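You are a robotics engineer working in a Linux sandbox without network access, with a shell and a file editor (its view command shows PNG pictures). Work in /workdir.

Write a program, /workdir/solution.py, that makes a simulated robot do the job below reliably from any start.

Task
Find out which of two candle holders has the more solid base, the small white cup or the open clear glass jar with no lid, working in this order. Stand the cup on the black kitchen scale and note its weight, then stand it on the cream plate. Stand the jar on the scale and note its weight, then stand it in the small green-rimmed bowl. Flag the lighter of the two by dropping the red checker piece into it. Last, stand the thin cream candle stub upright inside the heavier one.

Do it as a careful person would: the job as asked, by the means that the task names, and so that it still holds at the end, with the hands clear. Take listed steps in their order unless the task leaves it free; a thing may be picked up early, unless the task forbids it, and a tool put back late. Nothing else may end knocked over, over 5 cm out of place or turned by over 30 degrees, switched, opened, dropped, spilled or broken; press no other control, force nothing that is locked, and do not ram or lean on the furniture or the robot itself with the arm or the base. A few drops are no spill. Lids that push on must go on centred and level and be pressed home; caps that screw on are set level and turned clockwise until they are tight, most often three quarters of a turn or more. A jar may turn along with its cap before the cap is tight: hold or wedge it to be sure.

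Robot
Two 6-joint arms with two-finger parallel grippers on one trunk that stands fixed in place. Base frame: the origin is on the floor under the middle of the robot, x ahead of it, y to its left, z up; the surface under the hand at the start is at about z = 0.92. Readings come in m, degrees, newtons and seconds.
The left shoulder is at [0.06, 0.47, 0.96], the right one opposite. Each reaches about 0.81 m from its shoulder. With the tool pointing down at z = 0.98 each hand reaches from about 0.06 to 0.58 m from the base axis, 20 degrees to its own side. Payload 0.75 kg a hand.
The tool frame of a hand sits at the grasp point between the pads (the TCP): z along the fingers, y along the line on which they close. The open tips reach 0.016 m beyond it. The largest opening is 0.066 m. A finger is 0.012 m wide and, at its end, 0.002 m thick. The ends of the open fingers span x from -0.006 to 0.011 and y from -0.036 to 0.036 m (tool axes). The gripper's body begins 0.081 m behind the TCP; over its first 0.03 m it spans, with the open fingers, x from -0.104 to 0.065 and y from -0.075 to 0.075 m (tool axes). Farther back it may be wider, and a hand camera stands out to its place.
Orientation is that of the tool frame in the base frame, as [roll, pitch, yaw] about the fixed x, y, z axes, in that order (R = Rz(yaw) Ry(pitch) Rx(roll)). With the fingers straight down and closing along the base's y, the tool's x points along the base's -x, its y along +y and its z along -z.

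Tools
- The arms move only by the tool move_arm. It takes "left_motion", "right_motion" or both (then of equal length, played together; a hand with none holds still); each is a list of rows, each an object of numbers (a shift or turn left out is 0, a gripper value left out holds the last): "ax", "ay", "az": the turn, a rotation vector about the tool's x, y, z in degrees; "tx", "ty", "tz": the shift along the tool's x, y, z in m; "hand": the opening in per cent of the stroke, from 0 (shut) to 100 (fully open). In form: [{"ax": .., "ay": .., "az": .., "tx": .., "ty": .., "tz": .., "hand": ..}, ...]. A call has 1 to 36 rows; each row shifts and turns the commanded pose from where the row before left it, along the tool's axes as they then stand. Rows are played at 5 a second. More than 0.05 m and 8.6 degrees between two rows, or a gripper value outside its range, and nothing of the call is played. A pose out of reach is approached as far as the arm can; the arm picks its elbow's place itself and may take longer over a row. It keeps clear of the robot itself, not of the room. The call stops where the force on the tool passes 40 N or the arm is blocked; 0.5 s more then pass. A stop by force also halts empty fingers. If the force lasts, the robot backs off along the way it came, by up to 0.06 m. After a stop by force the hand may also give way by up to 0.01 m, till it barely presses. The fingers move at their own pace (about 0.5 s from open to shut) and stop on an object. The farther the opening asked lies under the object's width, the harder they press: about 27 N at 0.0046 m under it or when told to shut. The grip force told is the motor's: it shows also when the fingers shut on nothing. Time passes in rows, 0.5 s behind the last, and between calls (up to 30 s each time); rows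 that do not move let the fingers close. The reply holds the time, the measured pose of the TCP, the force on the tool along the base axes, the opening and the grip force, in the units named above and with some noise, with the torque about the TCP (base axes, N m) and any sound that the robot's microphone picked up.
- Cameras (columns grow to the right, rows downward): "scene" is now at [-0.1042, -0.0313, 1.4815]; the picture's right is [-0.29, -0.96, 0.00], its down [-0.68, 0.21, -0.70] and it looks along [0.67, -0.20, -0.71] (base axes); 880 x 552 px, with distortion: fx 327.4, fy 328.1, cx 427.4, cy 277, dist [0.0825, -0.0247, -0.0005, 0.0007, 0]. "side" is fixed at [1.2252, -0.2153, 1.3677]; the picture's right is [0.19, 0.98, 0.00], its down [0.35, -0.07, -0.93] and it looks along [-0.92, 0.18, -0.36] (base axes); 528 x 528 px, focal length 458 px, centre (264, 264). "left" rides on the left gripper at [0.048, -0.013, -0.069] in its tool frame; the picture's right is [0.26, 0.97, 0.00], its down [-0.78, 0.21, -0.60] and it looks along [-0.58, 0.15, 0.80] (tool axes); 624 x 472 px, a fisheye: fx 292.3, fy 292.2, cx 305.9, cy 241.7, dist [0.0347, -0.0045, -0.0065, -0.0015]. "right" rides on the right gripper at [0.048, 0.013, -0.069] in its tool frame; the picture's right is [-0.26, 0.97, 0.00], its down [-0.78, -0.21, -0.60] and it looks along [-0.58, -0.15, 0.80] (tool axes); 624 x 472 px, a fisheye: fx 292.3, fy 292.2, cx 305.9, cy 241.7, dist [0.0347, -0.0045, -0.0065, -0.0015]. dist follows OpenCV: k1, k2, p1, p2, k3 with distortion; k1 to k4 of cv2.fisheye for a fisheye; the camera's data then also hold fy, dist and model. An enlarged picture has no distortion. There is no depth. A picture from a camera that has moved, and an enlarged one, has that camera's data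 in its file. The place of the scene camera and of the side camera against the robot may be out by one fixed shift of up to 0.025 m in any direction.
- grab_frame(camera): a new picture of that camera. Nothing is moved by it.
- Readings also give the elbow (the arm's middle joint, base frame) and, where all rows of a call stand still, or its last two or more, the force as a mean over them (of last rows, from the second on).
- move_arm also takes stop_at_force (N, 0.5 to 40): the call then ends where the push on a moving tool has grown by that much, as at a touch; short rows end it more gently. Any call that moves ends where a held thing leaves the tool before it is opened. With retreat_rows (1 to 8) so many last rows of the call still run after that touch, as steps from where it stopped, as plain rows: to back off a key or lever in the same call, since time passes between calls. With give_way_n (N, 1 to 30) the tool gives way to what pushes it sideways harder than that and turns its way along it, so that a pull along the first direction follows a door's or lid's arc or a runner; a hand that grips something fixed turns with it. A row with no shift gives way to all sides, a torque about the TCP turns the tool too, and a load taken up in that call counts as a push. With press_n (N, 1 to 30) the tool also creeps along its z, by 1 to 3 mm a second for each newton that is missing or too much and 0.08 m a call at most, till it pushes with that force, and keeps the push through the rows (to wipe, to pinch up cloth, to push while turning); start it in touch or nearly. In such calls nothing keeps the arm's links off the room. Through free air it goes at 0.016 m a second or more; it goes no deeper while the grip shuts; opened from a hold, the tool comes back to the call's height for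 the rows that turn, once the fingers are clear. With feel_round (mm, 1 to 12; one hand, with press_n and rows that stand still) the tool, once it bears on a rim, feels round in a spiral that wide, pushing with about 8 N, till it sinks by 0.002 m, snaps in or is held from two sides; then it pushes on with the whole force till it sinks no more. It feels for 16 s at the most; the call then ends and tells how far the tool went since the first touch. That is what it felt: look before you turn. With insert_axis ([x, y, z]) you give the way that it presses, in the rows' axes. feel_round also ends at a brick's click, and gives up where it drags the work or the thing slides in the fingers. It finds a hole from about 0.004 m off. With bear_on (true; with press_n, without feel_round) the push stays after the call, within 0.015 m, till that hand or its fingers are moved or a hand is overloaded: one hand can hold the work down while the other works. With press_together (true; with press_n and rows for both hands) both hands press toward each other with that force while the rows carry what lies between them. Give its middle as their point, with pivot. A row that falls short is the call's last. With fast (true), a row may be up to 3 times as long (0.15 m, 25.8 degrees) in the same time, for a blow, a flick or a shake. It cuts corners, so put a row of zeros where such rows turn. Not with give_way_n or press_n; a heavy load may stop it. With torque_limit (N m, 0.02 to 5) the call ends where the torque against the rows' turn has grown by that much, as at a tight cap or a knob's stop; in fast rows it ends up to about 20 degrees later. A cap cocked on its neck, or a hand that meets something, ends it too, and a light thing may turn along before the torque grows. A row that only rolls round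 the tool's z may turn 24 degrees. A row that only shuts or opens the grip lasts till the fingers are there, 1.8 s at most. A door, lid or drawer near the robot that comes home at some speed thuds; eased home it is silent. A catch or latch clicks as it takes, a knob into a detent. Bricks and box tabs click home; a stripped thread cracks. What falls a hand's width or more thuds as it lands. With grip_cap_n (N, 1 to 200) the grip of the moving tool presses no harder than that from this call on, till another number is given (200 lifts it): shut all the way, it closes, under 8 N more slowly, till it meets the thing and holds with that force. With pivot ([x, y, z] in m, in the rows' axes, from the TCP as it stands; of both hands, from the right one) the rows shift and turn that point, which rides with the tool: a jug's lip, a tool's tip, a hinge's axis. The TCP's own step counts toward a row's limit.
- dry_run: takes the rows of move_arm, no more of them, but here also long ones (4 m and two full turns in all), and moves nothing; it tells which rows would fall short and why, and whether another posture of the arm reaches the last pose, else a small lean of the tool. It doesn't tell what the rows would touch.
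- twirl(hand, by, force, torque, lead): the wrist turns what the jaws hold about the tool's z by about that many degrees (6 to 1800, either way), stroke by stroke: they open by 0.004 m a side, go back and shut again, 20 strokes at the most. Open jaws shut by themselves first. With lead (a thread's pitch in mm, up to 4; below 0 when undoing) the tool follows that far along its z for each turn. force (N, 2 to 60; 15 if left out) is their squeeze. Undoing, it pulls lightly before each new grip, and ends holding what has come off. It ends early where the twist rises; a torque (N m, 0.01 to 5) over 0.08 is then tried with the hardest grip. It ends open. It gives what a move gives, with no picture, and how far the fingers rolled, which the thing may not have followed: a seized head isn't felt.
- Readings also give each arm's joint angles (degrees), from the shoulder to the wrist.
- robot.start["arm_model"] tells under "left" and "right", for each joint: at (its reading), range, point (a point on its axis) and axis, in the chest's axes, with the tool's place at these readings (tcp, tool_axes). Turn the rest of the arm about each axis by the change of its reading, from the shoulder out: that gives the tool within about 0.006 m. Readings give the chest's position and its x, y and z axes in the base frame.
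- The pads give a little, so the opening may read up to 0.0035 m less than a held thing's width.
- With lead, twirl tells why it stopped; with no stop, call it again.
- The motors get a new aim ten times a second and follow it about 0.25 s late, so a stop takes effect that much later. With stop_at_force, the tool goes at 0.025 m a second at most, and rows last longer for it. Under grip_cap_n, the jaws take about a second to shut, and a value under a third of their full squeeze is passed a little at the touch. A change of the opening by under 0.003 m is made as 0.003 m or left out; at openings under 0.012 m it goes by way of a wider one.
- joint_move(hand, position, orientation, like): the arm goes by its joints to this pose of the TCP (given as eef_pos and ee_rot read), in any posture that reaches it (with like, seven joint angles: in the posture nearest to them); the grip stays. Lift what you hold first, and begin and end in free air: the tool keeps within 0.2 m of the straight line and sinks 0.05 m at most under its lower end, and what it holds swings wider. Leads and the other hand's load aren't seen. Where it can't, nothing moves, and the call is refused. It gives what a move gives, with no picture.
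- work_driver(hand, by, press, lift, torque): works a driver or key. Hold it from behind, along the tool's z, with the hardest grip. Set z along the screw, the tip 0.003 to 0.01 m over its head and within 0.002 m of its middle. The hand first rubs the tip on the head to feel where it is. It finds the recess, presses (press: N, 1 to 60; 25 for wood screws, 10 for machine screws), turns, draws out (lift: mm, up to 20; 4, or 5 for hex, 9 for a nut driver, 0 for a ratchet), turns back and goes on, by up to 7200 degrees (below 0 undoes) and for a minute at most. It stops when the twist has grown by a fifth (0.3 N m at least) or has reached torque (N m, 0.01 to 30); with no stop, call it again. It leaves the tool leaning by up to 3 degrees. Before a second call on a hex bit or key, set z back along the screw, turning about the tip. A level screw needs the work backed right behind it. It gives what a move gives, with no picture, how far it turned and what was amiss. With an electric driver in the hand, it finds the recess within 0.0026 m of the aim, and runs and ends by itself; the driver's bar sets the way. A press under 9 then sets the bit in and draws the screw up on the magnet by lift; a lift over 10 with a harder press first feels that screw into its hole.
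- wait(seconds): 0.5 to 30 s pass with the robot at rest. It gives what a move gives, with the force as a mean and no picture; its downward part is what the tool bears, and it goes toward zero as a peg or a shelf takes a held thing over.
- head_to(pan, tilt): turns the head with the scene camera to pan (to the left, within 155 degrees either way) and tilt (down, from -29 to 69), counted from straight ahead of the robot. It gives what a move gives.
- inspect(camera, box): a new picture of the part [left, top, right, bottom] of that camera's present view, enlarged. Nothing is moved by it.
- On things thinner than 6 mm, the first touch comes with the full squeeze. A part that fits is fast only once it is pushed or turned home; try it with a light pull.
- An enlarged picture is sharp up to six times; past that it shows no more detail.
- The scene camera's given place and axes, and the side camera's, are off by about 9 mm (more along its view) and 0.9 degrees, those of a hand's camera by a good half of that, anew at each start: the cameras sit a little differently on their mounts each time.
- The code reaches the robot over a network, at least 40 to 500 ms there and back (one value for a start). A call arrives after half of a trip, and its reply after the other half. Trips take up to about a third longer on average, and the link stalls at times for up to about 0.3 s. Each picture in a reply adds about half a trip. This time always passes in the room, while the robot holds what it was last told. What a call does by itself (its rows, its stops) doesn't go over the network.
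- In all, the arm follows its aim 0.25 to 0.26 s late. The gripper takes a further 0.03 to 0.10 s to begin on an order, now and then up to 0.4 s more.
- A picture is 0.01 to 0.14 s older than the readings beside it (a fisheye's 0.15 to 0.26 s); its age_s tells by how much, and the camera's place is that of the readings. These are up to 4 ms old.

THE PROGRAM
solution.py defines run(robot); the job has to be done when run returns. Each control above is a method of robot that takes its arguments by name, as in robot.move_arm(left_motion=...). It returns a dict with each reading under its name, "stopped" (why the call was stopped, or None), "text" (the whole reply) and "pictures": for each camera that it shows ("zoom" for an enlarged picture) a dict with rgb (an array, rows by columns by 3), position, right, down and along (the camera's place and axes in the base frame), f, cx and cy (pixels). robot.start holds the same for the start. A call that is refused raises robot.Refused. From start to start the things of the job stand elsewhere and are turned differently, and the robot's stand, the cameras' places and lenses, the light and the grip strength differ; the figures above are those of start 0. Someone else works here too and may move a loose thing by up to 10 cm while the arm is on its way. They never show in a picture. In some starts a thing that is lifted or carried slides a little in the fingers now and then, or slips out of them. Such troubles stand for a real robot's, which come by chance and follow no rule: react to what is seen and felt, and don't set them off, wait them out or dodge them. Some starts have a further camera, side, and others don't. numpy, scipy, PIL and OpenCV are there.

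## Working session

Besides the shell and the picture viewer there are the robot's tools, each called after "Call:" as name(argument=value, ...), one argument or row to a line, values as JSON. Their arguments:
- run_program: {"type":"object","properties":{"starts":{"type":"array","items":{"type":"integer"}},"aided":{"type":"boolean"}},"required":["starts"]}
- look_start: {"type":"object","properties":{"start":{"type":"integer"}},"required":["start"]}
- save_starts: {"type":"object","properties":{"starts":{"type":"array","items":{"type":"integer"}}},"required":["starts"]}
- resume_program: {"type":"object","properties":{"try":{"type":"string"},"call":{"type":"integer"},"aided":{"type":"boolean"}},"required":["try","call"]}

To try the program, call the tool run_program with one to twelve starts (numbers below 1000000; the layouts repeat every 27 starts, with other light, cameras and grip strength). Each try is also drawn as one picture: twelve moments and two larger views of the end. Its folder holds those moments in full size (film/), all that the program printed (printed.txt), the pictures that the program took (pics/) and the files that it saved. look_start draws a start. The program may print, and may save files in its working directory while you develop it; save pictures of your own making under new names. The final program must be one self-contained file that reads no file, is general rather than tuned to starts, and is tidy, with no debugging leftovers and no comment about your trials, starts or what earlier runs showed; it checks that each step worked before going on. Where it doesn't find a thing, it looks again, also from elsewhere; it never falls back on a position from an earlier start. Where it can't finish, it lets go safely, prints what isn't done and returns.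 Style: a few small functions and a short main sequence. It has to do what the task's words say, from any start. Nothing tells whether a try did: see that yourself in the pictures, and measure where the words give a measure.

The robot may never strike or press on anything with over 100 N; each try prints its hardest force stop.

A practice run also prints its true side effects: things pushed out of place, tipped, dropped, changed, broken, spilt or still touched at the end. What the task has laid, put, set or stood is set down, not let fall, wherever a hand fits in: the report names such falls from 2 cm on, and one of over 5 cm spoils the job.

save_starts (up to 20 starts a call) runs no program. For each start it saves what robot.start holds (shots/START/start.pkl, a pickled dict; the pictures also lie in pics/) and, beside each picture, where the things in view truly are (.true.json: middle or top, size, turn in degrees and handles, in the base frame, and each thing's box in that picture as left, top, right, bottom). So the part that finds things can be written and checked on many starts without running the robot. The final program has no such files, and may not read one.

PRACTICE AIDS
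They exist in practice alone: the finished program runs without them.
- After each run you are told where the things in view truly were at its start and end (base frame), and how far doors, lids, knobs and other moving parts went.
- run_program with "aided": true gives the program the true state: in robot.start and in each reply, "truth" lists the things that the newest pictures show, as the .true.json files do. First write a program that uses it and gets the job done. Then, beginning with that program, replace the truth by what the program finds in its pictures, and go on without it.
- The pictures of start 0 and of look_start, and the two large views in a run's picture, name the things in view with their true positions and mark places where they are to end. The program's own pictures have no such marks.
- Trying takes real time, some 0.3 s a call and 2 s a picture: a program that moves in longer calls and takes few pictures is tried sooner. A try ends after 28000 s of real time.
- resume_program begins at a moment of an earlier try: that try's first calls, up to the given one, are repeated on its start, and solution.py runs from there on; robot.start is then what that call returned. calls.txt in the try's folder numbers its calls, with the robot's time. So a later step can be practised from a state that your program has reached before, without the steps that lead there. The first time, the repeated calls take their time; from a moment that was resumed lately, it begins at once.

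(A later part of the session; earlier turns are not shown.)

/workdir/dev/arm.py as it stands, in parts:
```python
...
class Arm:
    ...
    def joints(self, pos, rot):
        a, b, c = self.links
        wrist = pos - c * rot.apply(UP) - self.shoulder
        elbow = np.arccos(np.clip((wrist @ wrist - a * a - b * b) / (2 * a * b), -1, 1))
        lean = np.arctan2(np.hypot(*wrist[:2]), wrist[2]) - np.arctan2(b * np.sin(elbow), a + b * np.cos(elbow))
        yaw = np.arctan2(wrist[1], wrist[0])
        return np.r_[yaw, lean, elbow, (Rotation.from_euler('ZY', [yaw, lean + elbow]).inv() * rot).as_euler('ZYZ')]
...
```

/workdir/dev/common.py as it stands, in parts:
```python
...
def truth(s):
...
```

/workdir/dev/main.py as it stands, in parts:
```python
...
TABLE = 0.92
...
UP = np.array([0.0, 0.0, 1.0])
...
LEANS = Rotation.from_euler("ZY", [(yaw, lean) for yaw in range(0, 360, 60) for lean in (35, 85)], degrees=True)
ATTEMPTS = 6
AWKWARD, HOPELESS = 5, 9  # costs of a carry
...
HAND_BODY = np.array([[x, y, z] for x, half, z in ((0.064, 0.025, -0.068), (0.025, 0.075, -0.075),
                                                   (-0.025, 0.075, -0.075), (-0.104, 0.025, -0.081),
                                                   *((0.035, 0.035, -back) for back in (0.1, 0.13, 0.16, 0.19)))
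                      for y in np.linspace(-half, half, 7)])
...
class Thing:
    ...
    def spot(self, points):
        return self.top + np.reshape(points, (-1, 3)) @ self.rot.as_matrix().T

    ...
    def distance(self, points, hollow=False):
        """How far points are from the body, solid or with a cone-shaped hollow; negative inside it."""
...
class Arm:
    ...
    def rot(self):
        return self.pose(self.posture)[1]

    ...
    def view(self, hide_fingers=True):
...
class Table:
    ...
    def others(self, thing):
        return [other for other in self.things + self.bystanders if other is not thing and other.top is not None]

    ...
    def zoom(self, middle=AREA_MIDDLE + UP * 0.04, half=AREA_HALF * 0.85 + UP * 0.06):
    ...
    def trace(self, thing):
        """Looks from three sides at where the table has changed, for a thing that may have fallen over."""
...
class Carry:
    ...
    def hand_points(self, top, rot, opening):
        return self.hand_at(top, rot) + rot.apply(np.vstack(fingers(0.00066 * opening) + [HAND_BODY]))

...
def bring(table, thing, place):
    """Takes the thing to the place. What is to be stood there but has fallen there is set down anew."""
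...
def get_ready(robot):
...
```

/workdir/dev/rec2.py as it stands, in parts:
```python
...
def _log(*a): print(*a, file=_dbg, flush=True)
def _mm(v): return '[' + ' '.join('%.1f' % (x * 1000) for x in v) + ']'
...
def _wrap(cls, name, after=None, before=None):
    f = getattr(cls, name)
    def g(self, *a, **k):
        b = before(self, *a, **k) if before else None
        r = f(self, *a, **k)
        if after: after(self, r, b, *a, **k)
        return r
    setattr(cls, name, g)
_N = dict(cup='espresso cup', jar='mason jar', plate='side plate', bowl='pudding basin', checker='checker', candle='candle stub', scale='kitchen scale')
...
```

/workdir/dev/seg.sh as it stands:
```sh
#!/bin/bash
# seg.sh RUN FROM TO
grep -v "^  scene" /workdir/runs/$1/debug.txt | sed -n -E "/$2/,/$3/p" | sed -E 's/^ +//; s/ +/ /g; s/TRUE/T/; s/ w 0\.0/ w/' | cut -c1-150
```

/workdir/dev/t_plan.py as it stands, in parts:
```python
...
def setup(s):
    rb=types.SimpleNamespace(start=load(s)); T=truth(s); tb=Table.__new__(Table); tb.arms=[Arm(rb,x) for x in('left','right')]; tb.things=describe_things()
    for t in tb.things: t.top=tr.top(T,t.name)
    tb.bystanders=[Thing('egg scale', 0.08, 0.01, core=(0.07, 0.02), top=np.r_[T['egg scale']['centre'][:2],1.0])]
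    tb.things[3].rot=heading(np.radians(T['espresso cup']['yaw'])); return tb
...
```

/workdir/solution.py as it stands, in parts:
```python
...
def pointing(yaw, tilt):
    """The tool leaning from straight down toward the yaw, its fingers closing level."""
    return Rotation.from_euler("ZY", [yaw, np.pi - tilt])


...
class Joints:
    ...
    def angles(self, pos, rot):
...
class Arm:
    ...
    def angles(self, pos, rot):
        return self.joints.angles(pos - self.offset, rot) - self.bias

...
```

View /workdir/runs/034_start117/film.png

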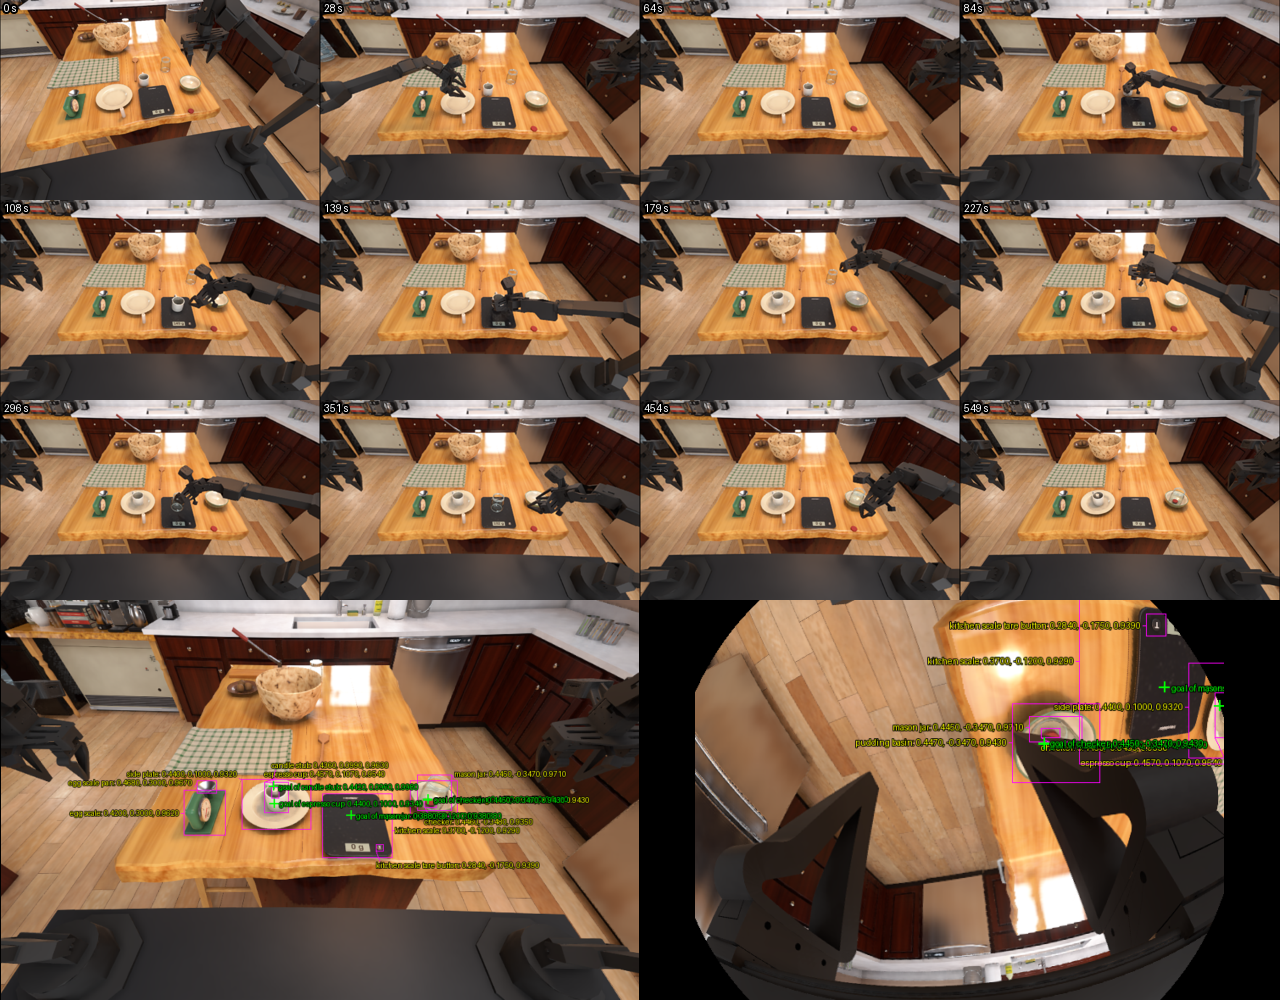

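Call:
run_program(
  starts=[125,126,127,128,129,130,131,132,133,134,135,136],
)

```text
start 125: the program ran to its end; ended at 654 s after 328 calls; force stops 0; side effects: none; picture: runs/035_start125/film.png
truly, at the start (base frame, m): espresso cup middle [0.599, -0.03, 0.949], turned 0.0 degrees; kitchen scale pan top [0.438, -0.07, 0.938], turned -90.0 degrees; side plate middle [0.395, 0.193, 0.932], turned -96.0 degrees; mason jar middle [0.599, -0.188, 0.964], turned 49.0 degrees; pudding basin middle [0.429, -0.348, 0.943], turned 35.0 degrees; checker middle [0.422, -0.209, 0.924], turned 116.0 degrees; candle stub middle [0.326, 0.044, 0.952], turned -169.0 degrees; kitchen scale tare button middle [0.334, -0.125, 0.939], slid to -0.0 (shut 0.0, open 0.002); egg scale middle [0.47, 0.35, 0.962], turned 0.0 degrees; kitchen scale middle [0.42, -0.07, 0.929], turned -90.0 degrees; egg scale pan middle [0.518, 0.35, 0.967], slid to 0.0001 (shut 0.0, open 0.006)
truly, at the end (base frame, m): espresso cup middle [0.408, 0.197, 0.954], turned 30.0 degrees; kitchen scale pan top [0.438, -0.07, 0.938], turned -90.0 degrees; side plate middle [0.395, 0.193, 0.932], turned -96.0 degrees; mason jar middle [0.43, -0.348, 0.971], turned 47.0 degrees; pudding basin middle [0.429, -0.348, 0.943], turned 35.0 degrees; checker middle [0.43, -0.349, 0.935], turned 99.0 degrees; candle stub middle [0.392, 0.186, 0.963], turned -148.0 degrees; egg scale middle [0.47, 0.35, 0.962], turned 0.0 degrees; egg scale pan middle [0.518, 0.35, 0.967], slid to 0.0001 (shut 0.0, open 0.006); kitchen scale tare button middle [0.334, -0.125, 0.939], slid to -0.0 (shut 0.0, open 0.002)
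truly, parts that move: kitchen scale tare button slides from 0 (shut) to 2 (open) mm: -0 at the start, -0 to -0 on the way, -0 at the end; egg scale pan slides from 0 (shut) to 6 (open) mm: 0.1 at the start, 0.1 to 0.1 on the way, 0.1 at the end
The cup weighs 149 g.
Looking again: the right hand has lost its hold.
Looking again: the jar is not where it was.
The jar weighs 132 g.
Looking again: the checker is not seen at the jar.
The cup has the more solid base.

start 126: the program ran to its end; ended at 410 s after 253 calls; force stops 0; side effects: none; picture: runs/035_start126/film.png
truly, at the start (base frame, m): espresso cup middle [0.599, -0.03, 0.949], turned 0.0 degrees; kitchen scale pan top [0.438, -0.07, 0.938], turned -90.0 degrees; side plate middle [0.472, 0.197, 0.932], turned -90.0 degrees; mason jar middle [0.54, -0.224, 0.964], turned 5.0 degrees; pudding basin middle [0.432, -0.378, 0.943], turned 85.0 degrees; checker middle [0.367, -0.2, 0.924], turned -115.0 degrees; candle stub middle [0.446, 0.042, 0.952], turned -107.0 degrees; kitchen scale tare button middle [0.334, -0.125, 0.939], slid to -0.0 (shut 0.0, open 0.002); egg scale middle [0.47, 0.35, 0.962], turned 0.0 degrees; kitchen scale middle [0.42, -0.07, 0.929], turned -90.0 degrees; egg scale pan middle [0.518, 0.35, 0.967], slid to 0.0001 (shut 0.0, open 0.006)
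truly, at the end (base frame, m): espresso cup middle [0.479, 0.205, 0.954], turned 26.0 degrees; kitchen scale pan top [0.438, -0.07, 0.938], turned -90.0 degrees; side plate middle [0.472, 0.197, 0.932], turned -90.0 degrees; mason jar middle [0.432, -0.377, 0.971], turned -7.0 degrees; pudding basin middle [0.432, -0.378, 0.943], turned 85.0 degrees; checker middle [0.434, -0.378, 0.935], turned -142.0 degrees; candle stub middle [0.46, 0.2, 0.963], turned -96.0 degrees; egg scale middle [0.47, 0.35, 0.962], turned 0.0 degrees; egg scale pan middle [0.518, 0.35, 0.967], slid to 0.0001 (shut 0.0, open 0.006); kitchen scale tare button middle [0.334, -0.125, 0.939], slid to -0.0 (shut 0.0, open 0.002)
truly, parts that move: kitchen scale tare button slides from 0 (shut) to 2 (open) mm: -0 at the start, -0 to -0 on the way, -0 at the end; egg scale pan slides from 0 (shut) to 6 (open) mm: 0.1 at the start, 0.1 to 0.1 on the way, 0.1 at the end
The cup weighs 149 g.
The jar weighs 132 g.
The cup has the more solid base.

start 127: the program ran to its end; ended at 475 s after 256 calls; force stops 0; side effects: none; picture: runs/035_start127/film.png
truly, at the start (base frame, m): espresso cup middle [0.572, -0.024, 0.949], turned -1.0 degrees; kitchen scale pan top [0.388, -0.02, 0.938], turned -90.0 degrees; side plate middle [0.436, 0.226, 0.932], turned -2.0 degrees; mason jar middle [0.575, -0.118, 0.964], turned 47.0 degrees; pudding basin middle [0.532, -0.246, 0.943], turned 94.0 degrees; checker middle [0.294, -0.297, 0.924], turned -45.0 degrees; candle stub middle [0.254, 0.253, 0.952], turned 120.0 degrees; kitchen scale tare button middle [0.284, -0.075, 0.939], slid to -0.0 (shut 0.0, open 0.002); egg scale middle [0.42, 0.4, 0.962], turned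 0.0 degrees; egg scale pan middle [0.468, 0.4, 0.967], slid to 0.0001 (shut 0.0, open 0.006); kitchen scale middle [0.37, -0.02, 0.929], turned -90.0 degrees
truly, at the end (base frame, m): espresso cup middle [0.453, 0.232, 0.954], turned 23.0 degrees; kitchen scale pan top [0.388, -0.02, 0.938], turned -90.0 degrees; side plate middle [0.436, 0.226, 0.932], turned -2.0 degrees; mason jar middle [0.53, -0.245, 0.971], turned 30.0 degrees; pudding basin middle [0.532, -0.246, 0.943], turned 94.0 degrees; checker middle [0.531, -0.247, 0.935], turned -56.0 degrees; candle stub middle [0.436, 0.225, 0.963], turned 137.0 degrees; egg scale middle [0.42, 0.4, 0.962], turned 0.0 degrees; egg scale pan middle [0.468, 0.4, 0.967], slid to 0.0001 (shut 0.0, open 0.006)
truly, parts that move: kitchen scale tare button slides from 0 (shut) to 2 (open) mm: -0 at the start, -0 to -0 on the way, -0 at the end; egg scale pan slides from 0 (shut) to 6 (open) mm: 0.1 at the start, 0.1 to 0.1 on the way, 0.1 at the end
The cup weighs 148 g.
The jar weighs 132 g.
Looking again: the jar is not where it was.
The cup has the more solid base.

start 128: the program ran to its end; ended at 423 s after 228 calls; force stops 0; side effects: none; picture: runs/035_start128/film.png
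truly, at the start (base frame, m): espresso cup middle [0.599, -0.03, 0.949], turned 0.0 degrees; kitchen scale pan top [0.438, -0.07, 0.938], turned -90.0 degrees; side plate middle [0.527, 0.176, 0.932], turned 178.0 degrees; mason jar middle [0.662, -0.264, 0.964], turned 17.0 degrees; pudding basin middle [0.491, -0.314, 0.943], turned 106.0 degrees; checker middle [0.338, -0.354, 0.924], turned -114.0 degrees; candle stub middle [0.33, 0.068, 0.952], turned 72.0 degrees; kitchen scale tare button middle [0.334, -0.125, 0.939], slid to -0.0 (shut 0.0, open 0.002); egg scale middle [0.47, 0.35, 0.962], turned 0.0 degrees; egg scale pan middle [0.518, 0.35, 0.967], slid to 0.0001 (shut 0.0, open 0.006); kitchen scale middle [0.42, -0.07, 0.929], turned -90.0 degrees
truly, at the end (base frame, m): espresso cup middle [0.537, 0.185, 0.954], turned 28.0 degrees; kitchen scale pan top [0.438, -0.07, 0.938], turned -90.0 degrees; side plate middle [0.527, 0.176, 0.932], turned 178.0 degrees; mason jar middle [0.491, -0.313, 0.971], turned 18.0 degrees; pudding basin middle [0.491, -0.314, 0.943], turned 107.0 degrees; checker middle [0.491, -0.314, 0.935], turned -117.0 degrees; candle stub middle [0.516, 0.176, 0.963], turned 96.0 degrees; egg scale middle [0.47, 0.35, 0.962], turned 0.0 degrees; egg scale pan middle [0.518, 0.35, 0.967], slid to 0.0001 (shut 0.0, open 0.006); kitchen scale tare button middle [0.334, -0.125, 0.939], slid to -0.0 (shut 0.0, open 0.002)
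truly, parts that move: kitchen scale tare button slides from 0 (shut) to 2 (open) mm: -0 at the start, -0 to -0 on the way, -0 at the end; egg scale pan slides from 0 (shut) to 6 (open) mm: 0.1 at the start, 0.1 to 0.1 on the way, 0.1 at the end
The cup weighs 149 g.
The jar weighs 132 g.
The cup has the more solid base.

start 129: the program ran to its end; ended at 591 s after 333 calls; force stops 0; side effects: none; picture: runs/035_start129/film.png
truly, at the start (base frame, m): espresso cup middle [0.549, 0.02, 0.949], turned 0.0 degrees; kitchen scale pan top [0.388, -0.02, 0.938], turned -90.0 degrees; side plate middle [0.43, 0.221, 0.932], turned 82.0 degrees; mason jar middle [0.564, -0.158, 0.964], turned 45.0 degrees; pudding basin middle [0.474, -0.326, 0.943], turned 90.0 degrees; checker middle [0.319, -0.158, 0.924], turned 54.0 degrees; candle stub middle [0.248, 0.195, 0.952], turned 77.0 degrees; kitchen scale tare button middle [0.284, -0.075, 0.939], slid to -0.0 (shut 0.0, open 0.002); egg scale middle [0.42, 0.4, 0.962], turned 0.0 degrees; egg scale pan middle [0.468, 0.4, 0.967], slid to 0.0001 (shut 0.0, open 0.006); kitchen scale middle [0.37, -0.02, 0.929], turned -90.0 degrees
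truly, at the end (base frame, m): espresso cup middle [0.442, 0.225, 0.954], turned 111.0 degrees; kitchen scale pan top [0.388, -0.02, 0.938], turned -90.0 degrees; side plate middle [0.43, 0.221, 0.932], turned 82.0 degrees; mason jar middle [0.473, -0.325, 0.971], turned 32.0 degrees; pudding basin middle [0.474, -0.326, 0.943], turned 90.0 degrees; checker middle [0.472, -0.327, 0.935], turned 24.0 degrees; candle stub middle [0.446, 0.21, 0.963], turned 100.0 degrees; egg scale middle [0.42, 0.4, 0.962], turned 0.0 degrees; egg scale pan middle [0.468, 0.4, 0.967], slid to 0.0001 (shut 0.0, open 0.006); kitchen scale tare button middle [0.284, -0.075, 0.939], slid to -0.0 (shut 0.0, open 0.002)
truly, parts that move: kitchen scale tare button slides from 0 (shut) to 2 (open) mm: -0 at the start, -0 to -0 on the way, -0 at the end; egg scale pan slides from 0 (shut) to 6 (open) mm: 0.1 at the start, 0.1 to 0.1 on the way, 0.1 at the end
The cup weighs 148 g.
Looking again: the cup is not where it was.
Looking again: the left hand has lost its hold.
The jar weighs 132 g.
The cup has the more solid base.

start 130: the program ran to its end; ended at 404 s after 231 calls; force stops 0; side effects: none; picture: runs/035_start130/film.png
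truly, at the start (base frame, m): espresso cup middle [0.549, 0.02, 0.949], turned 0.0 degrees; kitchen scale pan top [0.388, -0.02, 0.938], turned -90.0 degrees; side plate middle [0.431, 0.218, 0.932], turned -174.0 degrees; mason jar middle [0.541, -0.146, 0.964], turned -144.0 degrees; pudding basin middle [0.433, -0.289, 0.943], turned -80.0 degrees; checker middle [0.316, -0.213, 0.924], turned -116.0 degrees; candle stub middle [0.293, 0.215, 0.952], turned 67.0 degrees; egg scale middle [0.42, 0.4, 0.962], turned 0.0 degrees; kitchen scale tare button middle [0.284, -0.075, 0.939], slid to -0.0 (shut 0.0, open 0.002); egg scale pan middle [0.468, 0.4, 0.967], slid to 0.0001 (shut 0.0, open 0.006); kitchen scale middle [0.37, -0.02, 0.929], turned -90.0 degrees
truly, at the end (base frame, m): espresso cup middle [0.45, 0.217, 0.954], turned 9.0 degrees; kitchen scale pan top [0.388, -0.02, 0.938], turned -90.0 degrees; side plate middle [0.431, 0.218, 0.932], turned -173.0 degrees; mason jar middle [0.435, -0.287, 0.971], turned -151.0 degrees; pudding basin middle [0.433, -0.289, 0.943], turned -81.0 degrees; checker middle [0.437, -0.287, 0.935], turned -135.0 degrees; candle stub middle [0.429, 0.215, 0.963], turned 78.0 degrees; egg scale middle [0.42, 0.4, 0.962], turned 0.0 degrees; egg scale pan middle [0.468, 0.4, 0.967], slid to 0.0001 (shut 0.0, open 0.006); kitchen scale tare button middle [0.284, -0.075, 0.939], slid to -0.0 (shut 0.0, open 0.002)
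truly, parts that move: kitchen scale tare button slides from 0 (shut) to 2 (open) mm: -0 at the start, -0 to -0 on the way, -0 at the end; egg scale pan slides from 0 (shut) to 6 (open) mm: 0.1 at the start, 0.1 to 0.1 on the way, 0.1 at the end
The cup weighs 149 g.
The jar weighs 132 g.
The cup has the more solid base.

start 131: the program ran to its end; ended at 502 s after 186 calls; force stops 1, the hardest at 40 N; side effects: demitasse2 tipped; picture: runs/035_start131/film.png
truly, at the start (base frame, m): espresso cup middle [0.599, -0.03, 0.949], turned 0.0 degrees; kitchen scale pan top [0.438, -0.07, 0.938], turned -90.0 degrees; side plate middle [0.471, 0.186, 0.932], turned 100.0 degrees; mason jar middle [0.611, -0.145, 0.964], turned -13.0 degrees; pudding basin middle [0.603, -0.297, 0.943], turned -106.0 degrees; checker middle [0.311, -0.305, 0.924], turned 50.0 degrees; candle stub middle [0.32, 0.124, 0.952], turned -27.0 degrees; kitchen scale tare button middle [0.334, -0.125, 0.939], slid to -0.0 (shut 0.0, open 0.002); egg scale middle [0.47, 0.35, 0.962], turned 0.0 degrees; kitchen scale middle [0.42, -0.07, 0.929], turned -90.0 degrees; egg scale pan middle [0.518, 0.35, 0.967], slid to 0.0001 (shut 0.0, open 0.006)
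truly, at the end (base frame, m): espresso cup middle [0.607, -0.037, 0.943], turned -75.0 degrees; kitchen scale pan top [0.438, -0.07, 0.938], turned -90.0 degrees; side plate middle [0.471, 0.186, 0.932], turned 100.0 degrees; mason jar middle [0.611, -0.145, 0.964], turned -13.0 degrees; pudding basin middle [0.603, -0.297, 0.943], turned -106.0 degrees; checker middle [0.311, -0.305, 0.924], turned 50.0 degrees; candle stub middle [0.32, 0.124, 0.952], turned -27.0 degrees; egg scale middle [0.47, 0.35, 0.962], turned 0.0 degrees; egg scale pan middle [0.518, 0.35, 0.967], slid to 0.0001 (shut 0.0, open 0.006); kitchen scale tare button middle [0.334, -0.125, 0.939], slid to -0.0 (shut 0.0, open 0.002)
truly, parts that move: kitchen scale tare button slides from 0 (shut) to 2 (open) mm: -0 at the start, -0 to -0 on the way, -0 at the end; egg scale pan slides from 0 (shut) to 6 (open) mm: 0.1 at the start, 0.1 to 0.1 on the way, 0.1 at the end
Looking again: the right hand has lost its hold.
Looking again: the right hand is held up on its way.
Looking again: the right hand is held up on its way.
Looking again: the right hand is held up on its way.
Looking again: the left hand is held up on its way.
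Stopped: the cup cannot be got to the scale. Not done: weigh the cup and stand it on the plate; weigh the jar and stand it in the bowl; drop the checker into the lighter; stand the candle in the heavier; see that both holders are still in their places.

start 132: the program ran to its end; ended at 450 s after 240 calls; force stops 0; side effects: none; picture: runs/035_start132/film.png
truly, at the start (base frame, m): espresso cup middle [0.549, 0.02, 0.949], turned 0.0 degrees; kitchen scale pan top [0.388, -0.02, 0.938], turned -90.0 degrees; side plate middle [0.454, 0.221, 0.932], turned -86.0 degrees; mason jar middle [0.611, -0.078, 0.964], turned -79.0 degrees; pudding basin middle [0.554, -0.245, 0.943], turned 148.0 degrees; checker middle [0.308, -0.234, 0.924], turned -157.0 degrees; candle stub middle [0.321, 0.174, 0.952], turned 1.0 degrees; kitchen scale tare button middle [0.284, -0.075, 0.939], slid to -0.0 (shut 0.0, open 0.002); egg scale middle [0.42, 0.4, 0.962], turned 0.0 degrees; egg scale pan middle [0.468, 0.4, 0.967], slid to 0.0001 (shut 0.0, open 0.006); kitchen scale middle [0.37, -0.02, 0.929], turned -90.0 degrees
truly, at the end (base frame, m): espresso cup middle [0.47, 0.224, 0.954], turned 18.0 degrees; kitchen scale pan top [0.388, -0.02, 0.938], turned -90.0 degrees; side plate middle [0.454, 0.221, 0.932], turned -86.0 degrees; mason jar middle [0.554, -0.246, 0.971], turned -82.0 degrees; pudding basin middle [0.554, -0.245, 0.943], turned 148.0 degrees; checker middle [0.554, -0.246, 0.935], turned 179.0 degrees; candle stub middle [0.445, 0.22, 0.963], turned 16.0 degrees; egg scale middle [0.42, 0.4, 0.962], turned 0.0 degrees; egg scale pan middle [0.468, 0.4, 0.967], slid to 0.0001 (shut 0.0, open 0.006)
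truly, parts that move: kitchen scale tare button slides from 0 (shut) to 2 (open) mm: -0 at the start, -0 to -0 on the way, -0 at the end; egg scale pan slides from 0 (shut) to 6 (open) mm: 0.1 at the start, 0.1 to 0.1 on the way, 0.1 at the end
The cup weighs 149 g.
The jar weighs 132 g.
The cup has the more solid base.

start 133: the program ran to its end; ended at 531 s after 284 calls; force stops 0; side effects: none; picture: runs/035_start133/film.png
truly, at the start (base frame, m): espresso cup middle [0.549, 0.02, 0.949], turned 0.0 degrees; kitchen scale pan top [0.388, -0.02, 0.938], turned -90.0 degrees; side plate middle [0.439, 0.24, 0.932], turned -98.0 degrees; mason jar middle [0.559, -0.115, 0.964], turned 81.0 degrees; pudding basin middle [0.443, -0.249, 0.943], turned -19.0 degrees; checker middle [0.25, -0.149, 0.924], turned 34.0 degrees; candle stub middle [0.272, 0.275, 0.952], turned -35.0 degrees; kitchen scale tare button middle [0.284, -0.075, 0.939], slid to -0.0 (shut 0.0, open 0.002); egg scale middle [0.42, 0.4, 0.962], turned 0.0 degrees; egg scale pan middle [0.468, 0.4, 0.967], slid to 0.0001 (shut 0.0, open 0.006); kitchen scale middle [0.37, -0.02, 0.929], turned -90.0 degrees
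truly, at the end (base frame, m): espresso cup middle [0.447, 0.245, 0.954], turned 20.0 degrees; kitchen scale pan top [0.388, -0.02, 0.938], turned -90.0 degrees; side plate middle [0.439, 0.24, 0.932], turned -98.0 degrees; mason jar middle [0.443, -0.247, 0.971], turned 76.0 degrees; pudding basin middle [0.443, -0.249, 0.943], turned -19.0 degrees; checker middle [0.441, -0.248, 0.935], turned 5.0 degrees; candle stub middle [0.43, 0.238, 0.963], turned -24.0 degrees; egg scale middle [0.42, 0.4, 0.962], turned 0.0 degrees; egg scale pan middle [0.468, 0.4, 0.967], slid to 0.0001 (shut 0.0, open 0.006); kitchen scale tare button middle [0.284, -0.075, 0.939], slid to -0.0 (shut 0.0, open 0.002)
truly, parts that move: kitchen scale tare button slides from 0 (shut) to 2 (open) mm: -0 at the start, -0 to -0 on the way, -0 at the end; egg scale pan slides from 0 (shut) to 6 (open) mm: 0.1 at the start, 0.1 to 0.1 on the way, 0.1 at the end
Looking again: the left hand has lost its hold.
The cup weighs 148 g.
The jar weighs 132 g.
The cup has the more solid base.

start 134: the program ran to its end; ended at 512 s after 257 calls; force stops 0; side effects: none; picture: runs/035_start134/film.png
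truly, at the start (base frame, m): espresso cup middle [0.587, -0.041, 0.949], turned -178.0 degrees; kitchen scale pan top [0.388, -0.02, 0.938], turned -90.0 degrees; side plate middle [0.432, 0.212, 0.932], turned -173.0 degrees; mason jar middle [0.617, -0.202, 0.964], turned 86.0 degrees; pudding basin middle [0.44, -0.257, 0.943], turned 21.0 degrees; checker middle [0.266, -0.225, 0.924], turned -80.0 degrees; candle stub middle [0.28, 0.16, 0.952], turned 112.0 degrees; egg scale middle [0.42, 0.4, 0.962], turned 0.0 degrees; kitchen scale tare button middle [0.284, -0.075, 0.939], slid to -0.0 (shut 0.0, open 0.002); egg scale pan middle [0.468, 0.4, 0.967], slid to 0.0001 (shut 0.0, open 0.006); kitchen scale middle [0.37, -0.02, 0.929], turned -90.0 degrees
truly, at the end (base frame, m): espresso cup middle [0.426, 0.193, 0.954], turned -101.0 degrees; kitchen scale pan top [0.388, -0.02, 0.938], turned -90.0 degrees; side plate middle [0.432, 0.212, 0.932], turned -173.0 degrees; mason jar middle [0.441, -0.256, 0.971], turned 94.0 degrees; pudding basin middle [0.44, -0.257, 0.943], turned 21.0 degrees; checker middle [0.441, -0.257, 0.935], turned -101.0 degrees; candle stub middle [0.426, 0.211, 0.963], turned 137.0 degrees; egg scale middle [0.42, 0.4, 0.962], turned 0.0 degrees; egg scale pan middle [0.468, 0.4, 0.967], slid to 0.0001 (shut 0.0, open 0.006)
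truly, parts that move: kitchen scale tare button slides from 0 (shut) to 2 (open) mm: -0 at the start, -0 to -0 on the way, -0 at the end; egg scale pan slides from 0 (shut) to 6 (open) mm: 0.1 at the start, 0.1 to 0.1 on the way, 0.1 at the end
The cup weighs 149 g.
The jar weighs 132 g.
The cup has the more solid base.

start 135: the program ran to its end; ended at 404 s after 248 calls; force stops 0; side effects: none; picture: runs/035_start135/film.png
truly, at the start (base frame, m): espresso cup middle [0.549, -0.08, 0.949], turned 0.0 degrees; kitchen scale pan top [0.388, -0.12, 0.938], turned -90.0 degrees; side plate middle [0.461, 0.125, 0.932], turned 99.0 degrees; mason jar middle [0.622, -0.167, 0.964], turned 14.0 degrees; pudding basin middle [0.496, -0.347, 0.943], turned 59.0 degrees; checker middle [0.318, -0.41, 0.924], turned -27.0 degrees; candle stub middle [0.306, 0.188, 0.952], turned 101.0 degrees; kitchen scale tare button middle [0.284, -0.175, 0.939], slid to -0.0 (shut 0.0, open 0.002); kitchen scale middle [0.37, -0.12, 0.929], turned -90.0 degrees; egg scale middle [0.42, 0.3, 0.962], turned 0.0 degrees; egg scale pan middle [0.468, 0.3, 0.967], slid to 0.0001 (shut 0.0, open 0.006)
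truly, at the end (base frame, m): espresso cup middle [0.472, 0.131, 0.954], turned 35.0 degrees; kitchen scale pan top [0.388, -0.12, 0.938], turned -90.0 degrees; side plate middle [0.461, 0.125, 0.932], turned 99.0 degrees; mason jar middle [0.495, -0.346, 0.971], turned 3.0 degrees; pudding basin middle [0.496, -0.347, 0.943], turned 59.0 degrees; checker middle [0.494, -0.347, 0.935], turned -25.0 degrees; candle stub middle [0.456, 0.122, 0.963], turned 107.0 degrees; egg scale middle [0.42, 0.3, 0.962], turned 0.0 degrees; egg scale pan middle [0.468, 0.3, 0.967], slid to 0.0001 (shut 0.0, open 0.006); kitchen scale tare button middle [0.284, -0.175, 0.939], slid to -0.0 (shut 0.0, open 0.002); kitchen scale middle [0.37, -0.12, 0.929], turned -90.0 degrees
truly, parts that move: kitchen scale tare button slides from 0 (shut) to 2 (open) mm: -0 at the start, -0 to -0 on the way, -0 at the end; egg scale pan slides from 0 (shut) to 6 (open) mm: 0.1 at the start, 0.1 to 0.1 on the way, 0.1 at the end
The cup weighs 149 g.
The jar weighs 132 g.
The cup has the more solid base.

start 136: the program ran to its end; ended at 421 s after 240 calls; force stops 0; side effects: none; picture: runs/035_start136/film.png
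truly, at the start (base frame, m): espresso cup middle [0.675, -0.097, 0.949], turned 40.0 degrees; kitchen scale pan top [0.438, -0.07, 0.938], turned -90.0 degrees; side plate middle [0.492, 0.182, 0.932], turned -7.0 degrees; mason jar middle [0.637, -0.218, 0.964], turned 127.0 degrees; pudding basin middle [0.527, -0.362, 0.943], turned 110.0 degrees; checker middle [0.311, -0.239, 0.924], turned 92.0 degrees; candle stub middle [0.339, 0.238, 0.952], turned 165.0 degrees; kitchen scale tare button middle [0.334, -0.125, 0.939], slid to -0.0 (shut 0.0, open 0.002); egg scale middle [0.47, 0.35, 0.962], turned 0.0 degrees; kitchen scale middle [0.42, -0.07, 0.929], turned -90.0 degrees; egg scale pan middle [0.518, 0.35, 0.967], slid to 0.0001 (shut 0.0, open 0.006)
truly, at the end (base frame, m): espresso cup middle [0.495, 0.191, 0.954], turned 47.0 degrees; kitchen scale pan top [0.438, -0.07, 0.938], turned -90.0 degrees; side plate middle [0.492, 0.182, 0.932], turned -7.0 degrees; mason jar middle [0.527, -0.363, 0.971], turned 120.0 degrees; pudding basin middle [0.527, -0.362, 0.943], turned 110.0 degrees; checker middle [0.525, -0.364, 0.935], turned 64.0 degrees; candle stub middle [0.474, 0.179, 0.963], turned 172.0 degrees; egg scale middle [0.47, 0.35, 0.962], turned 0.0 degrees; egg scale pan middle [0.518, 0.35, 0.967], slid to 0.0001 (shut 0.0, open 0.006); kitchen scale tare button middle [0.334, -0.125, 0.939], slid to -0.0 (shut 0.0, open 0.002)
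truly, parts that move: kitchen scale tare button slides from 0 (shut) to 2 (open) mm: -0 at the start, -0 to -0 on the way, -0 at the end; egg scale pan slides from 0 (shut) to 6 (open) mm: 0.1 at the start, 0.1 to 0.1 on the way, 0.1 at the end
The cup weighs 149 g.
The jar weighs 132 g.
The cup has the more solid base.
```

```bash
cd /workdir; ls runs/035_start131/pics | grep png | tr '\n' ' ' | sed 's/.png//g'; echo; awk '$4!="move_arm"{printf "%s:%s:%s ",$1,int($2),substr($4,1,4)}' runs/035_start131/calls.txt; cat dev/mont.py
```

```text
000_left 000_right 000_scene 000_side 004_left 009_right 011_right 014_scene 015_zoom 018_left 020_left 023_left 026_left 028_left 033_right 036_right 038_right 041_right 043_right 047_zoom 050_right 054_right 070_zoom 073_right 075_right 078_right 081_zoom 085_right 088_right 099_zoom 101_right 103_right 106_right 111_right 113_right 115_right 119_zoom 123_right 127_right 136_zoom 138_right 141_right 143_right 148_right 150_right 152_right 156_zoom 159_right 166_right 176_zoom 178_right 180_right 183_right 187_left 190_left 192_left 195_zoom 198_left 203_left 212_zoom 214_left 216_left 219_left 222_zoom 
4:3:grab 8:8:grab 10:11:grab 11:12:head 12:12:grab 13:13:insp 15:22:grab 17:25:grab 19:27:grab 21:33:grab 23:35:grab 27:46:grab 29:49:grab 31:51:grab 33:58:grab 35:60:grab 38:67:insp 40:81:grab 43:86:grab 56:108:insp 58:112:grab 60:116:grab 62:121:grab 65:137:insp 67:152:grab 70:157:grab 79:175:insp 81:179:grab 83:183:grab 85:189:grab 89:208:grab 91:212:grab 93:218:grab 96:234:insp 98:248:grab 102:255:grab 110:271:insp 112:275:grab 114:279:grab 116:285:grab 120:306:grab 122:310:grab 124:317:grab 127:332:insp 129:347:grab 136:356:grab 145:374:insp 147:377:grab 149:381:grab 151:387:grab 155:407:grab 157:411:grab 159:417:grab 162:435:insp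 164:448:grab 169:455:grab 177:470:insp 179:474:grab 181:478:grab 183:485:grab 186:501:insp import sys, cv2, numpy as np
def mont(ims, cols, w, h=None):
    h=h or w; out=[]
    for im in ims:
        if isinstance(im,str): im=cv2.imread(im)
        if im.ndim==2: im=cv2.cvtColor(im,cv2.COLOR_GRAY2BGR)
        s=min(w/im.shape[1],h/im.shape[0]); im=cv2.resize(im,None,fx=s,fy=s,interpolation=cv2.INTER_AREA if s<1 else cv2.INTER_CUBIC)
        c=np.zeros((h,w,3),np.uint8); c[:im.shape[0],:im.shape[1]]=im[:h,:w]; out.append(c)
    while len(out)%cols: out.append(np.zeros((h,w,3),np.uint8))
    return np.vstack([np.hstack(out[i:i+cols]) for i in range(0,len(out),cols)])
if __name__=='__main__':
    o,cols,w,h=sys.argv[1],*map(int,sys.argv[2:5])
    cv2.imwrite(o,mont(sys.argv[5:],cols,w,h))
```

```bash
cd /workdir/runs/035_start131/pics; python3 /workdir/dev/mont.py /workdir/view/a.png 3 400 300 070_zoom.png 085_right.png 088_right.png 099_zoom.png 127_right.png 136_zoom.png 166_right.png 203_left.png 222_zoom.png
```

```text
(no output)
```

View /workdir/view/a.png

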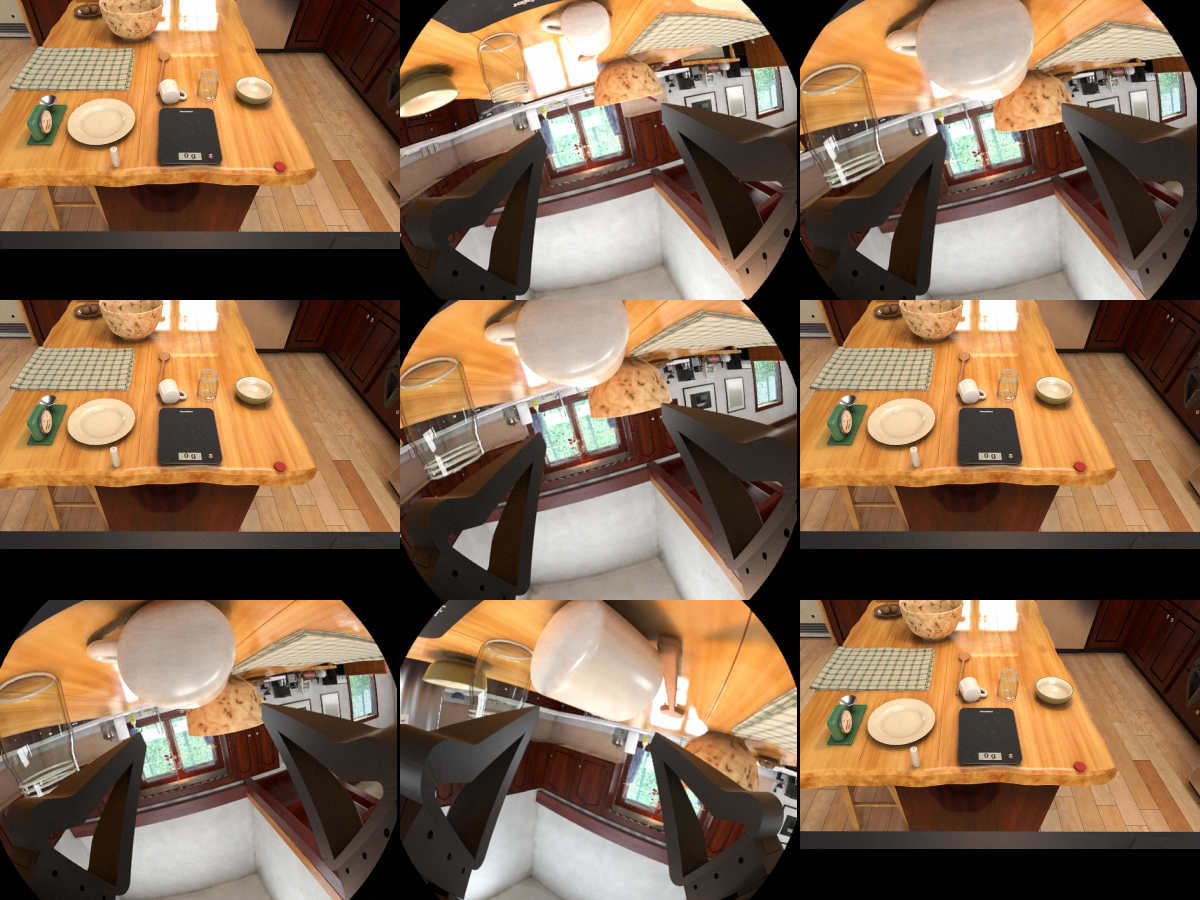

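```bash
cd /workdir; cat > dev/lying.py <<'EOF'

# ---- recovery test from a resumed moment at which a holder lies on the table ----
def _run(robot):
    table = get_ready(robot)
    scale, plate, bowl, cup, jar, checker, candle = table.things
    for thing in cup, jar:
        t = REC.truth[_N[thing.name]]
        if t['tilt'] > 20:
            thing.top = np.array(t['centre']) + UP * thing.height / 2; thing.dropped = True
            table.whole = table.zoom(); table.trace(thing)
            try: bring(table, thing, scale); print(thing.name, 'ok')
            except Setback as e: print(thing.name, 'FAILED', e)
def _hung(s, *a):
    s.arm.view(); t = REC.truth[_N[s.thing.name]]; _log('HUNG', t.get('tilt'), _mm(t['centre']))
_wrap(Hoist, 'pick', _hung)
def _gaps(s):
    P = s.hand_points(s.thing.top, s.pick_rot, 100); B = P[-len(HAND_BODY):]
    _log('GAPS', {o.name: round(o.distance(P).min() * 1000) for o in s.table.others(s.thing) if o.distance(P).min() < .03}, 'table', round((B[:, 2].min() - TABLE) * 1000), 'self', round(s.thing.distance(B).min() * 1000), 'handle', [round(norm(P - p, axis=1).min() * 1000) for p in s.thing.spot(s.thing.handle)], _mm(s.thing.rot.apply([1, 0, 0])))
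_wrap(Carry, 'run', None, _gaps)
EOF
cat dev/main.py dev/rec2.py dev/lying.py | sed 's/^ATTEMPTS = 6/ATTEMPTS = 1/' > solution.py; sed -n 155,165p runs/031_start31/calls.txt | tr '\n' ';'
```

```text
155 334.4 s move_arm;156 336.5 s move_arm;157 339.4 s move_arm;158 341.5 s move_arm;159 344.8 s move_arm;160 346.0 s move_arm;161 347.3 s move_arm;162 352.0 s move_arm;163 352.4 s inspect;164 356.4 s move_arm;165 356.7 s grab_frame;
```

Call:
resume_program(
  try="035_start131",
  call=55,
  aided=true,
)

```text
start 131: the program ran to its end; ended at 261 s after 73 calls; force stops 0; side effects: demitasse2 tipped; picture: runs/036_start131/film.png
truly, at the start (base frame, m): espresso cup middle [0.599, -0.03, 0.949], turned 0.0 degrees; kitchen scale pan top [0.438, -0.07, 0.938], turned -90.0 degrees; side plate middle [0.471, 0.186, 0.932], turned 100.0 degrees; mason jar middle [0.611, -0.145, 0.964], turned -13.0 degrees; pudding basin middle [0.603, -0.297, 0.943], turned -106.0 degrees; checker middle [0.311, -0.305, 0.924], turned 50.0 degrees; candle stub middle [0.32, 0.124, 0.952], turned -27.0 degrees; kitchen scale tare button middle [0.334, -0.125, 0.939], slid to -0.0 (shut 0.0, open 0.002); egg scale middle [0.47, 0.35, 0.962], turned 0.0 degrees; kitchen scale middle [0.42, -0.07, 0.929], turned -90.0 degrees; egg scale pan middle [0.518, 0.35, 0.967], slid to 0.0001 (shut 0.0, open 0.006)
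truly, at the end (base frame, m): espresso cup middle [0.595, -0.034, 0.943], turned -79.0 degrees; kitchen scale pan top [0.438, -0.07, 0.938], turned -90.0 degrees; side plate middle [0.471, 0.186, 0.932], turned 100.0 degrees; mason jar middle [0.611, -0.145, 0.964], turned -13.0 degrees; pudding basin middle [0.603, -0.297, 0.943], turned -106.0 degrees; checker middle [0.311, -0.305, 0.924], turned 50.0 degrees; candle stub middle [0.32, 0.124, 0.952], turned -27.0 degrees; egg scale middle [0.47, 0.35, 0.962], turned 0.0 degrees; egg scale pan middle [0.518, 0.35, 0.967], slid to 0.0001 (shut 0.0, open 0.006); kitchen scale tare button middle [0.334, -0.125, 0.939], slid to -0.0 (shut 0.0, open 0.002)
truly, parts that move: kitchen scale tare button slides from 0 (shut) to 2 (open) mm: -0 at the start, -0 to -0 on the way, -0 at the end; egg scale pan slides from 0 (shut) to 6 (open) mm: 0.1 at the start, 0.1 to 0.1 on the way, 0.1 at the end
Looking again: the right hand is held up on its way.
cup FAILED the cup cannot be got to the scale
```

```bash
cd /workdir; cp dev/main_v8.py solution.py; dev/seg.sh 036_start131 MULTI let_go | head -24; python3 - <<'EOF'
import sys; sys.path.insert(0,'/workdir/dev')
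from t_plan import *
tb=setup(23); a=tb.arms[1]; print(a.joints.links)
for d in (.66,.70,.73):
    print(d,[ (t,)+tuple(int(x) for x in np.degrees(a.angles(a.joints.shoulder+[d,0,-.005],pointing(0,np.radians(t))))[[1,2,4]]) for t in (38,46,54,62,70)])
EOF
```

```text
MULTI 45 cup up 0.15 best 0.32 mid [601.8 -8.2 954.0] yaw,lean [10. 90.] T [594.0 -34.0 943.0] tilt 88
survey
GAPS {'scale': -2} table 4 self 27 handle [17, 20, 17, 9] [135.0 -771.9 621.3]
CARRY 46 cup scale Hoist right (0, 0, -0.011) tilt 70 swing -29 handle -99 cost 5.46 rot [-98. 37. -90.]
pick
mv 47 r 206.1 d [129.3 433.8 -90.3] err [-2.6 -0.8 3.6] 0.4 F [-8.9, -16.0, -1.6] w657 q [88, -77, 53]
find 48 cup [634.1 -1.6 951.2] d [3.7 1.7 -2.7] [ 0.1 -0.5 1.4] m 0.37 T [594.0 -34.0 943.0] tilt 88 yaw -79.0
grip 49 100 0.0657 0.0 shift [0.2 0.2 0.3]
mv 50 r 211.2 d [128.9 23.4 -66.4] err [0.6 1.1 3.2] 0.5 F [-15.9, -19.0, -0.1] w657 q [66, -76, 42]
mv 51 r 212.2 d [-0.6 -1.1 -3.2] err [1.6 1.7 3.1] 0.5 F [10.5, 15.3, 0.9] w657 q [66, -77, 41]
mv 52 r 213.2 d [-1.6 -1.7 -3.1] err [-0.2 0.9 -4.2] 0.5 F [13.5, 20.7, -1.5] w657 q [68, -78, 41]
mv 53 r 214.2 d [0.2 -0.9 4.2] err [0.5 0.1 -3.4] 0.2 F [3.6, 4.6, -7.2] w657 q [68, -78, 41]
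mv 54 r 215.2 d [-0.5 -0.1 3.4] err [0.1 -0.3 1.0] 0.2 F [6.4, 6.4, -7.2] w657 q [68, -78, 41]
find 55 cup [630.8 -4.7 953.3] d [-3.4 -3.0 2.1] [ 0.1 -0.4 0.1] m 0.42 T [594.0 -34.0 943.0] tilt 88 yaw -79.0
mv 56 r 217.7 d [42.2 5.1 -48.1] err [-0.9 1.2 10.0] 0.8 F [-17.5, -20.2, 3.0] w657 q [57, -77, 38]
mv 57 r 219.1 d [0.9 -1.2 -10.0] err [0.0 2.2 11.2] 0.9 F [4.7, 9.7, 15.1] w657 q [57, -79, 38]
SETBACK 58 the right hand is held up on its way
let_go
MULTI 72 cup up 0.16 best 0.35 mid [602.5 -8.4 952.8] yaw,lean [10. 89.] T [595.0 -34.0 943.0] tilt 89
survey
SETBACK 73 the cup cannot be got to the scale
[0.30581189 0.30002228 0.19971282]
0.66 [(38, 51, 45, 44), (46, 47, 56, 29), (54, 45, 65, 15), (62, 44, 71, 2), (70, 44, 76, 10)]
0.7 [(38, 65, 19, 56), (46, 57, 38, 38), (54, 53, 49, 22), (62, 51, 57, 8), (70, 51, 63, 4)]
0.73 [(38, 75, 0, 66), (46, 70, 13, 49), (54, 62, 33, 30), (62, 58, 44, 14), (70, 57, 51, 0)]
```

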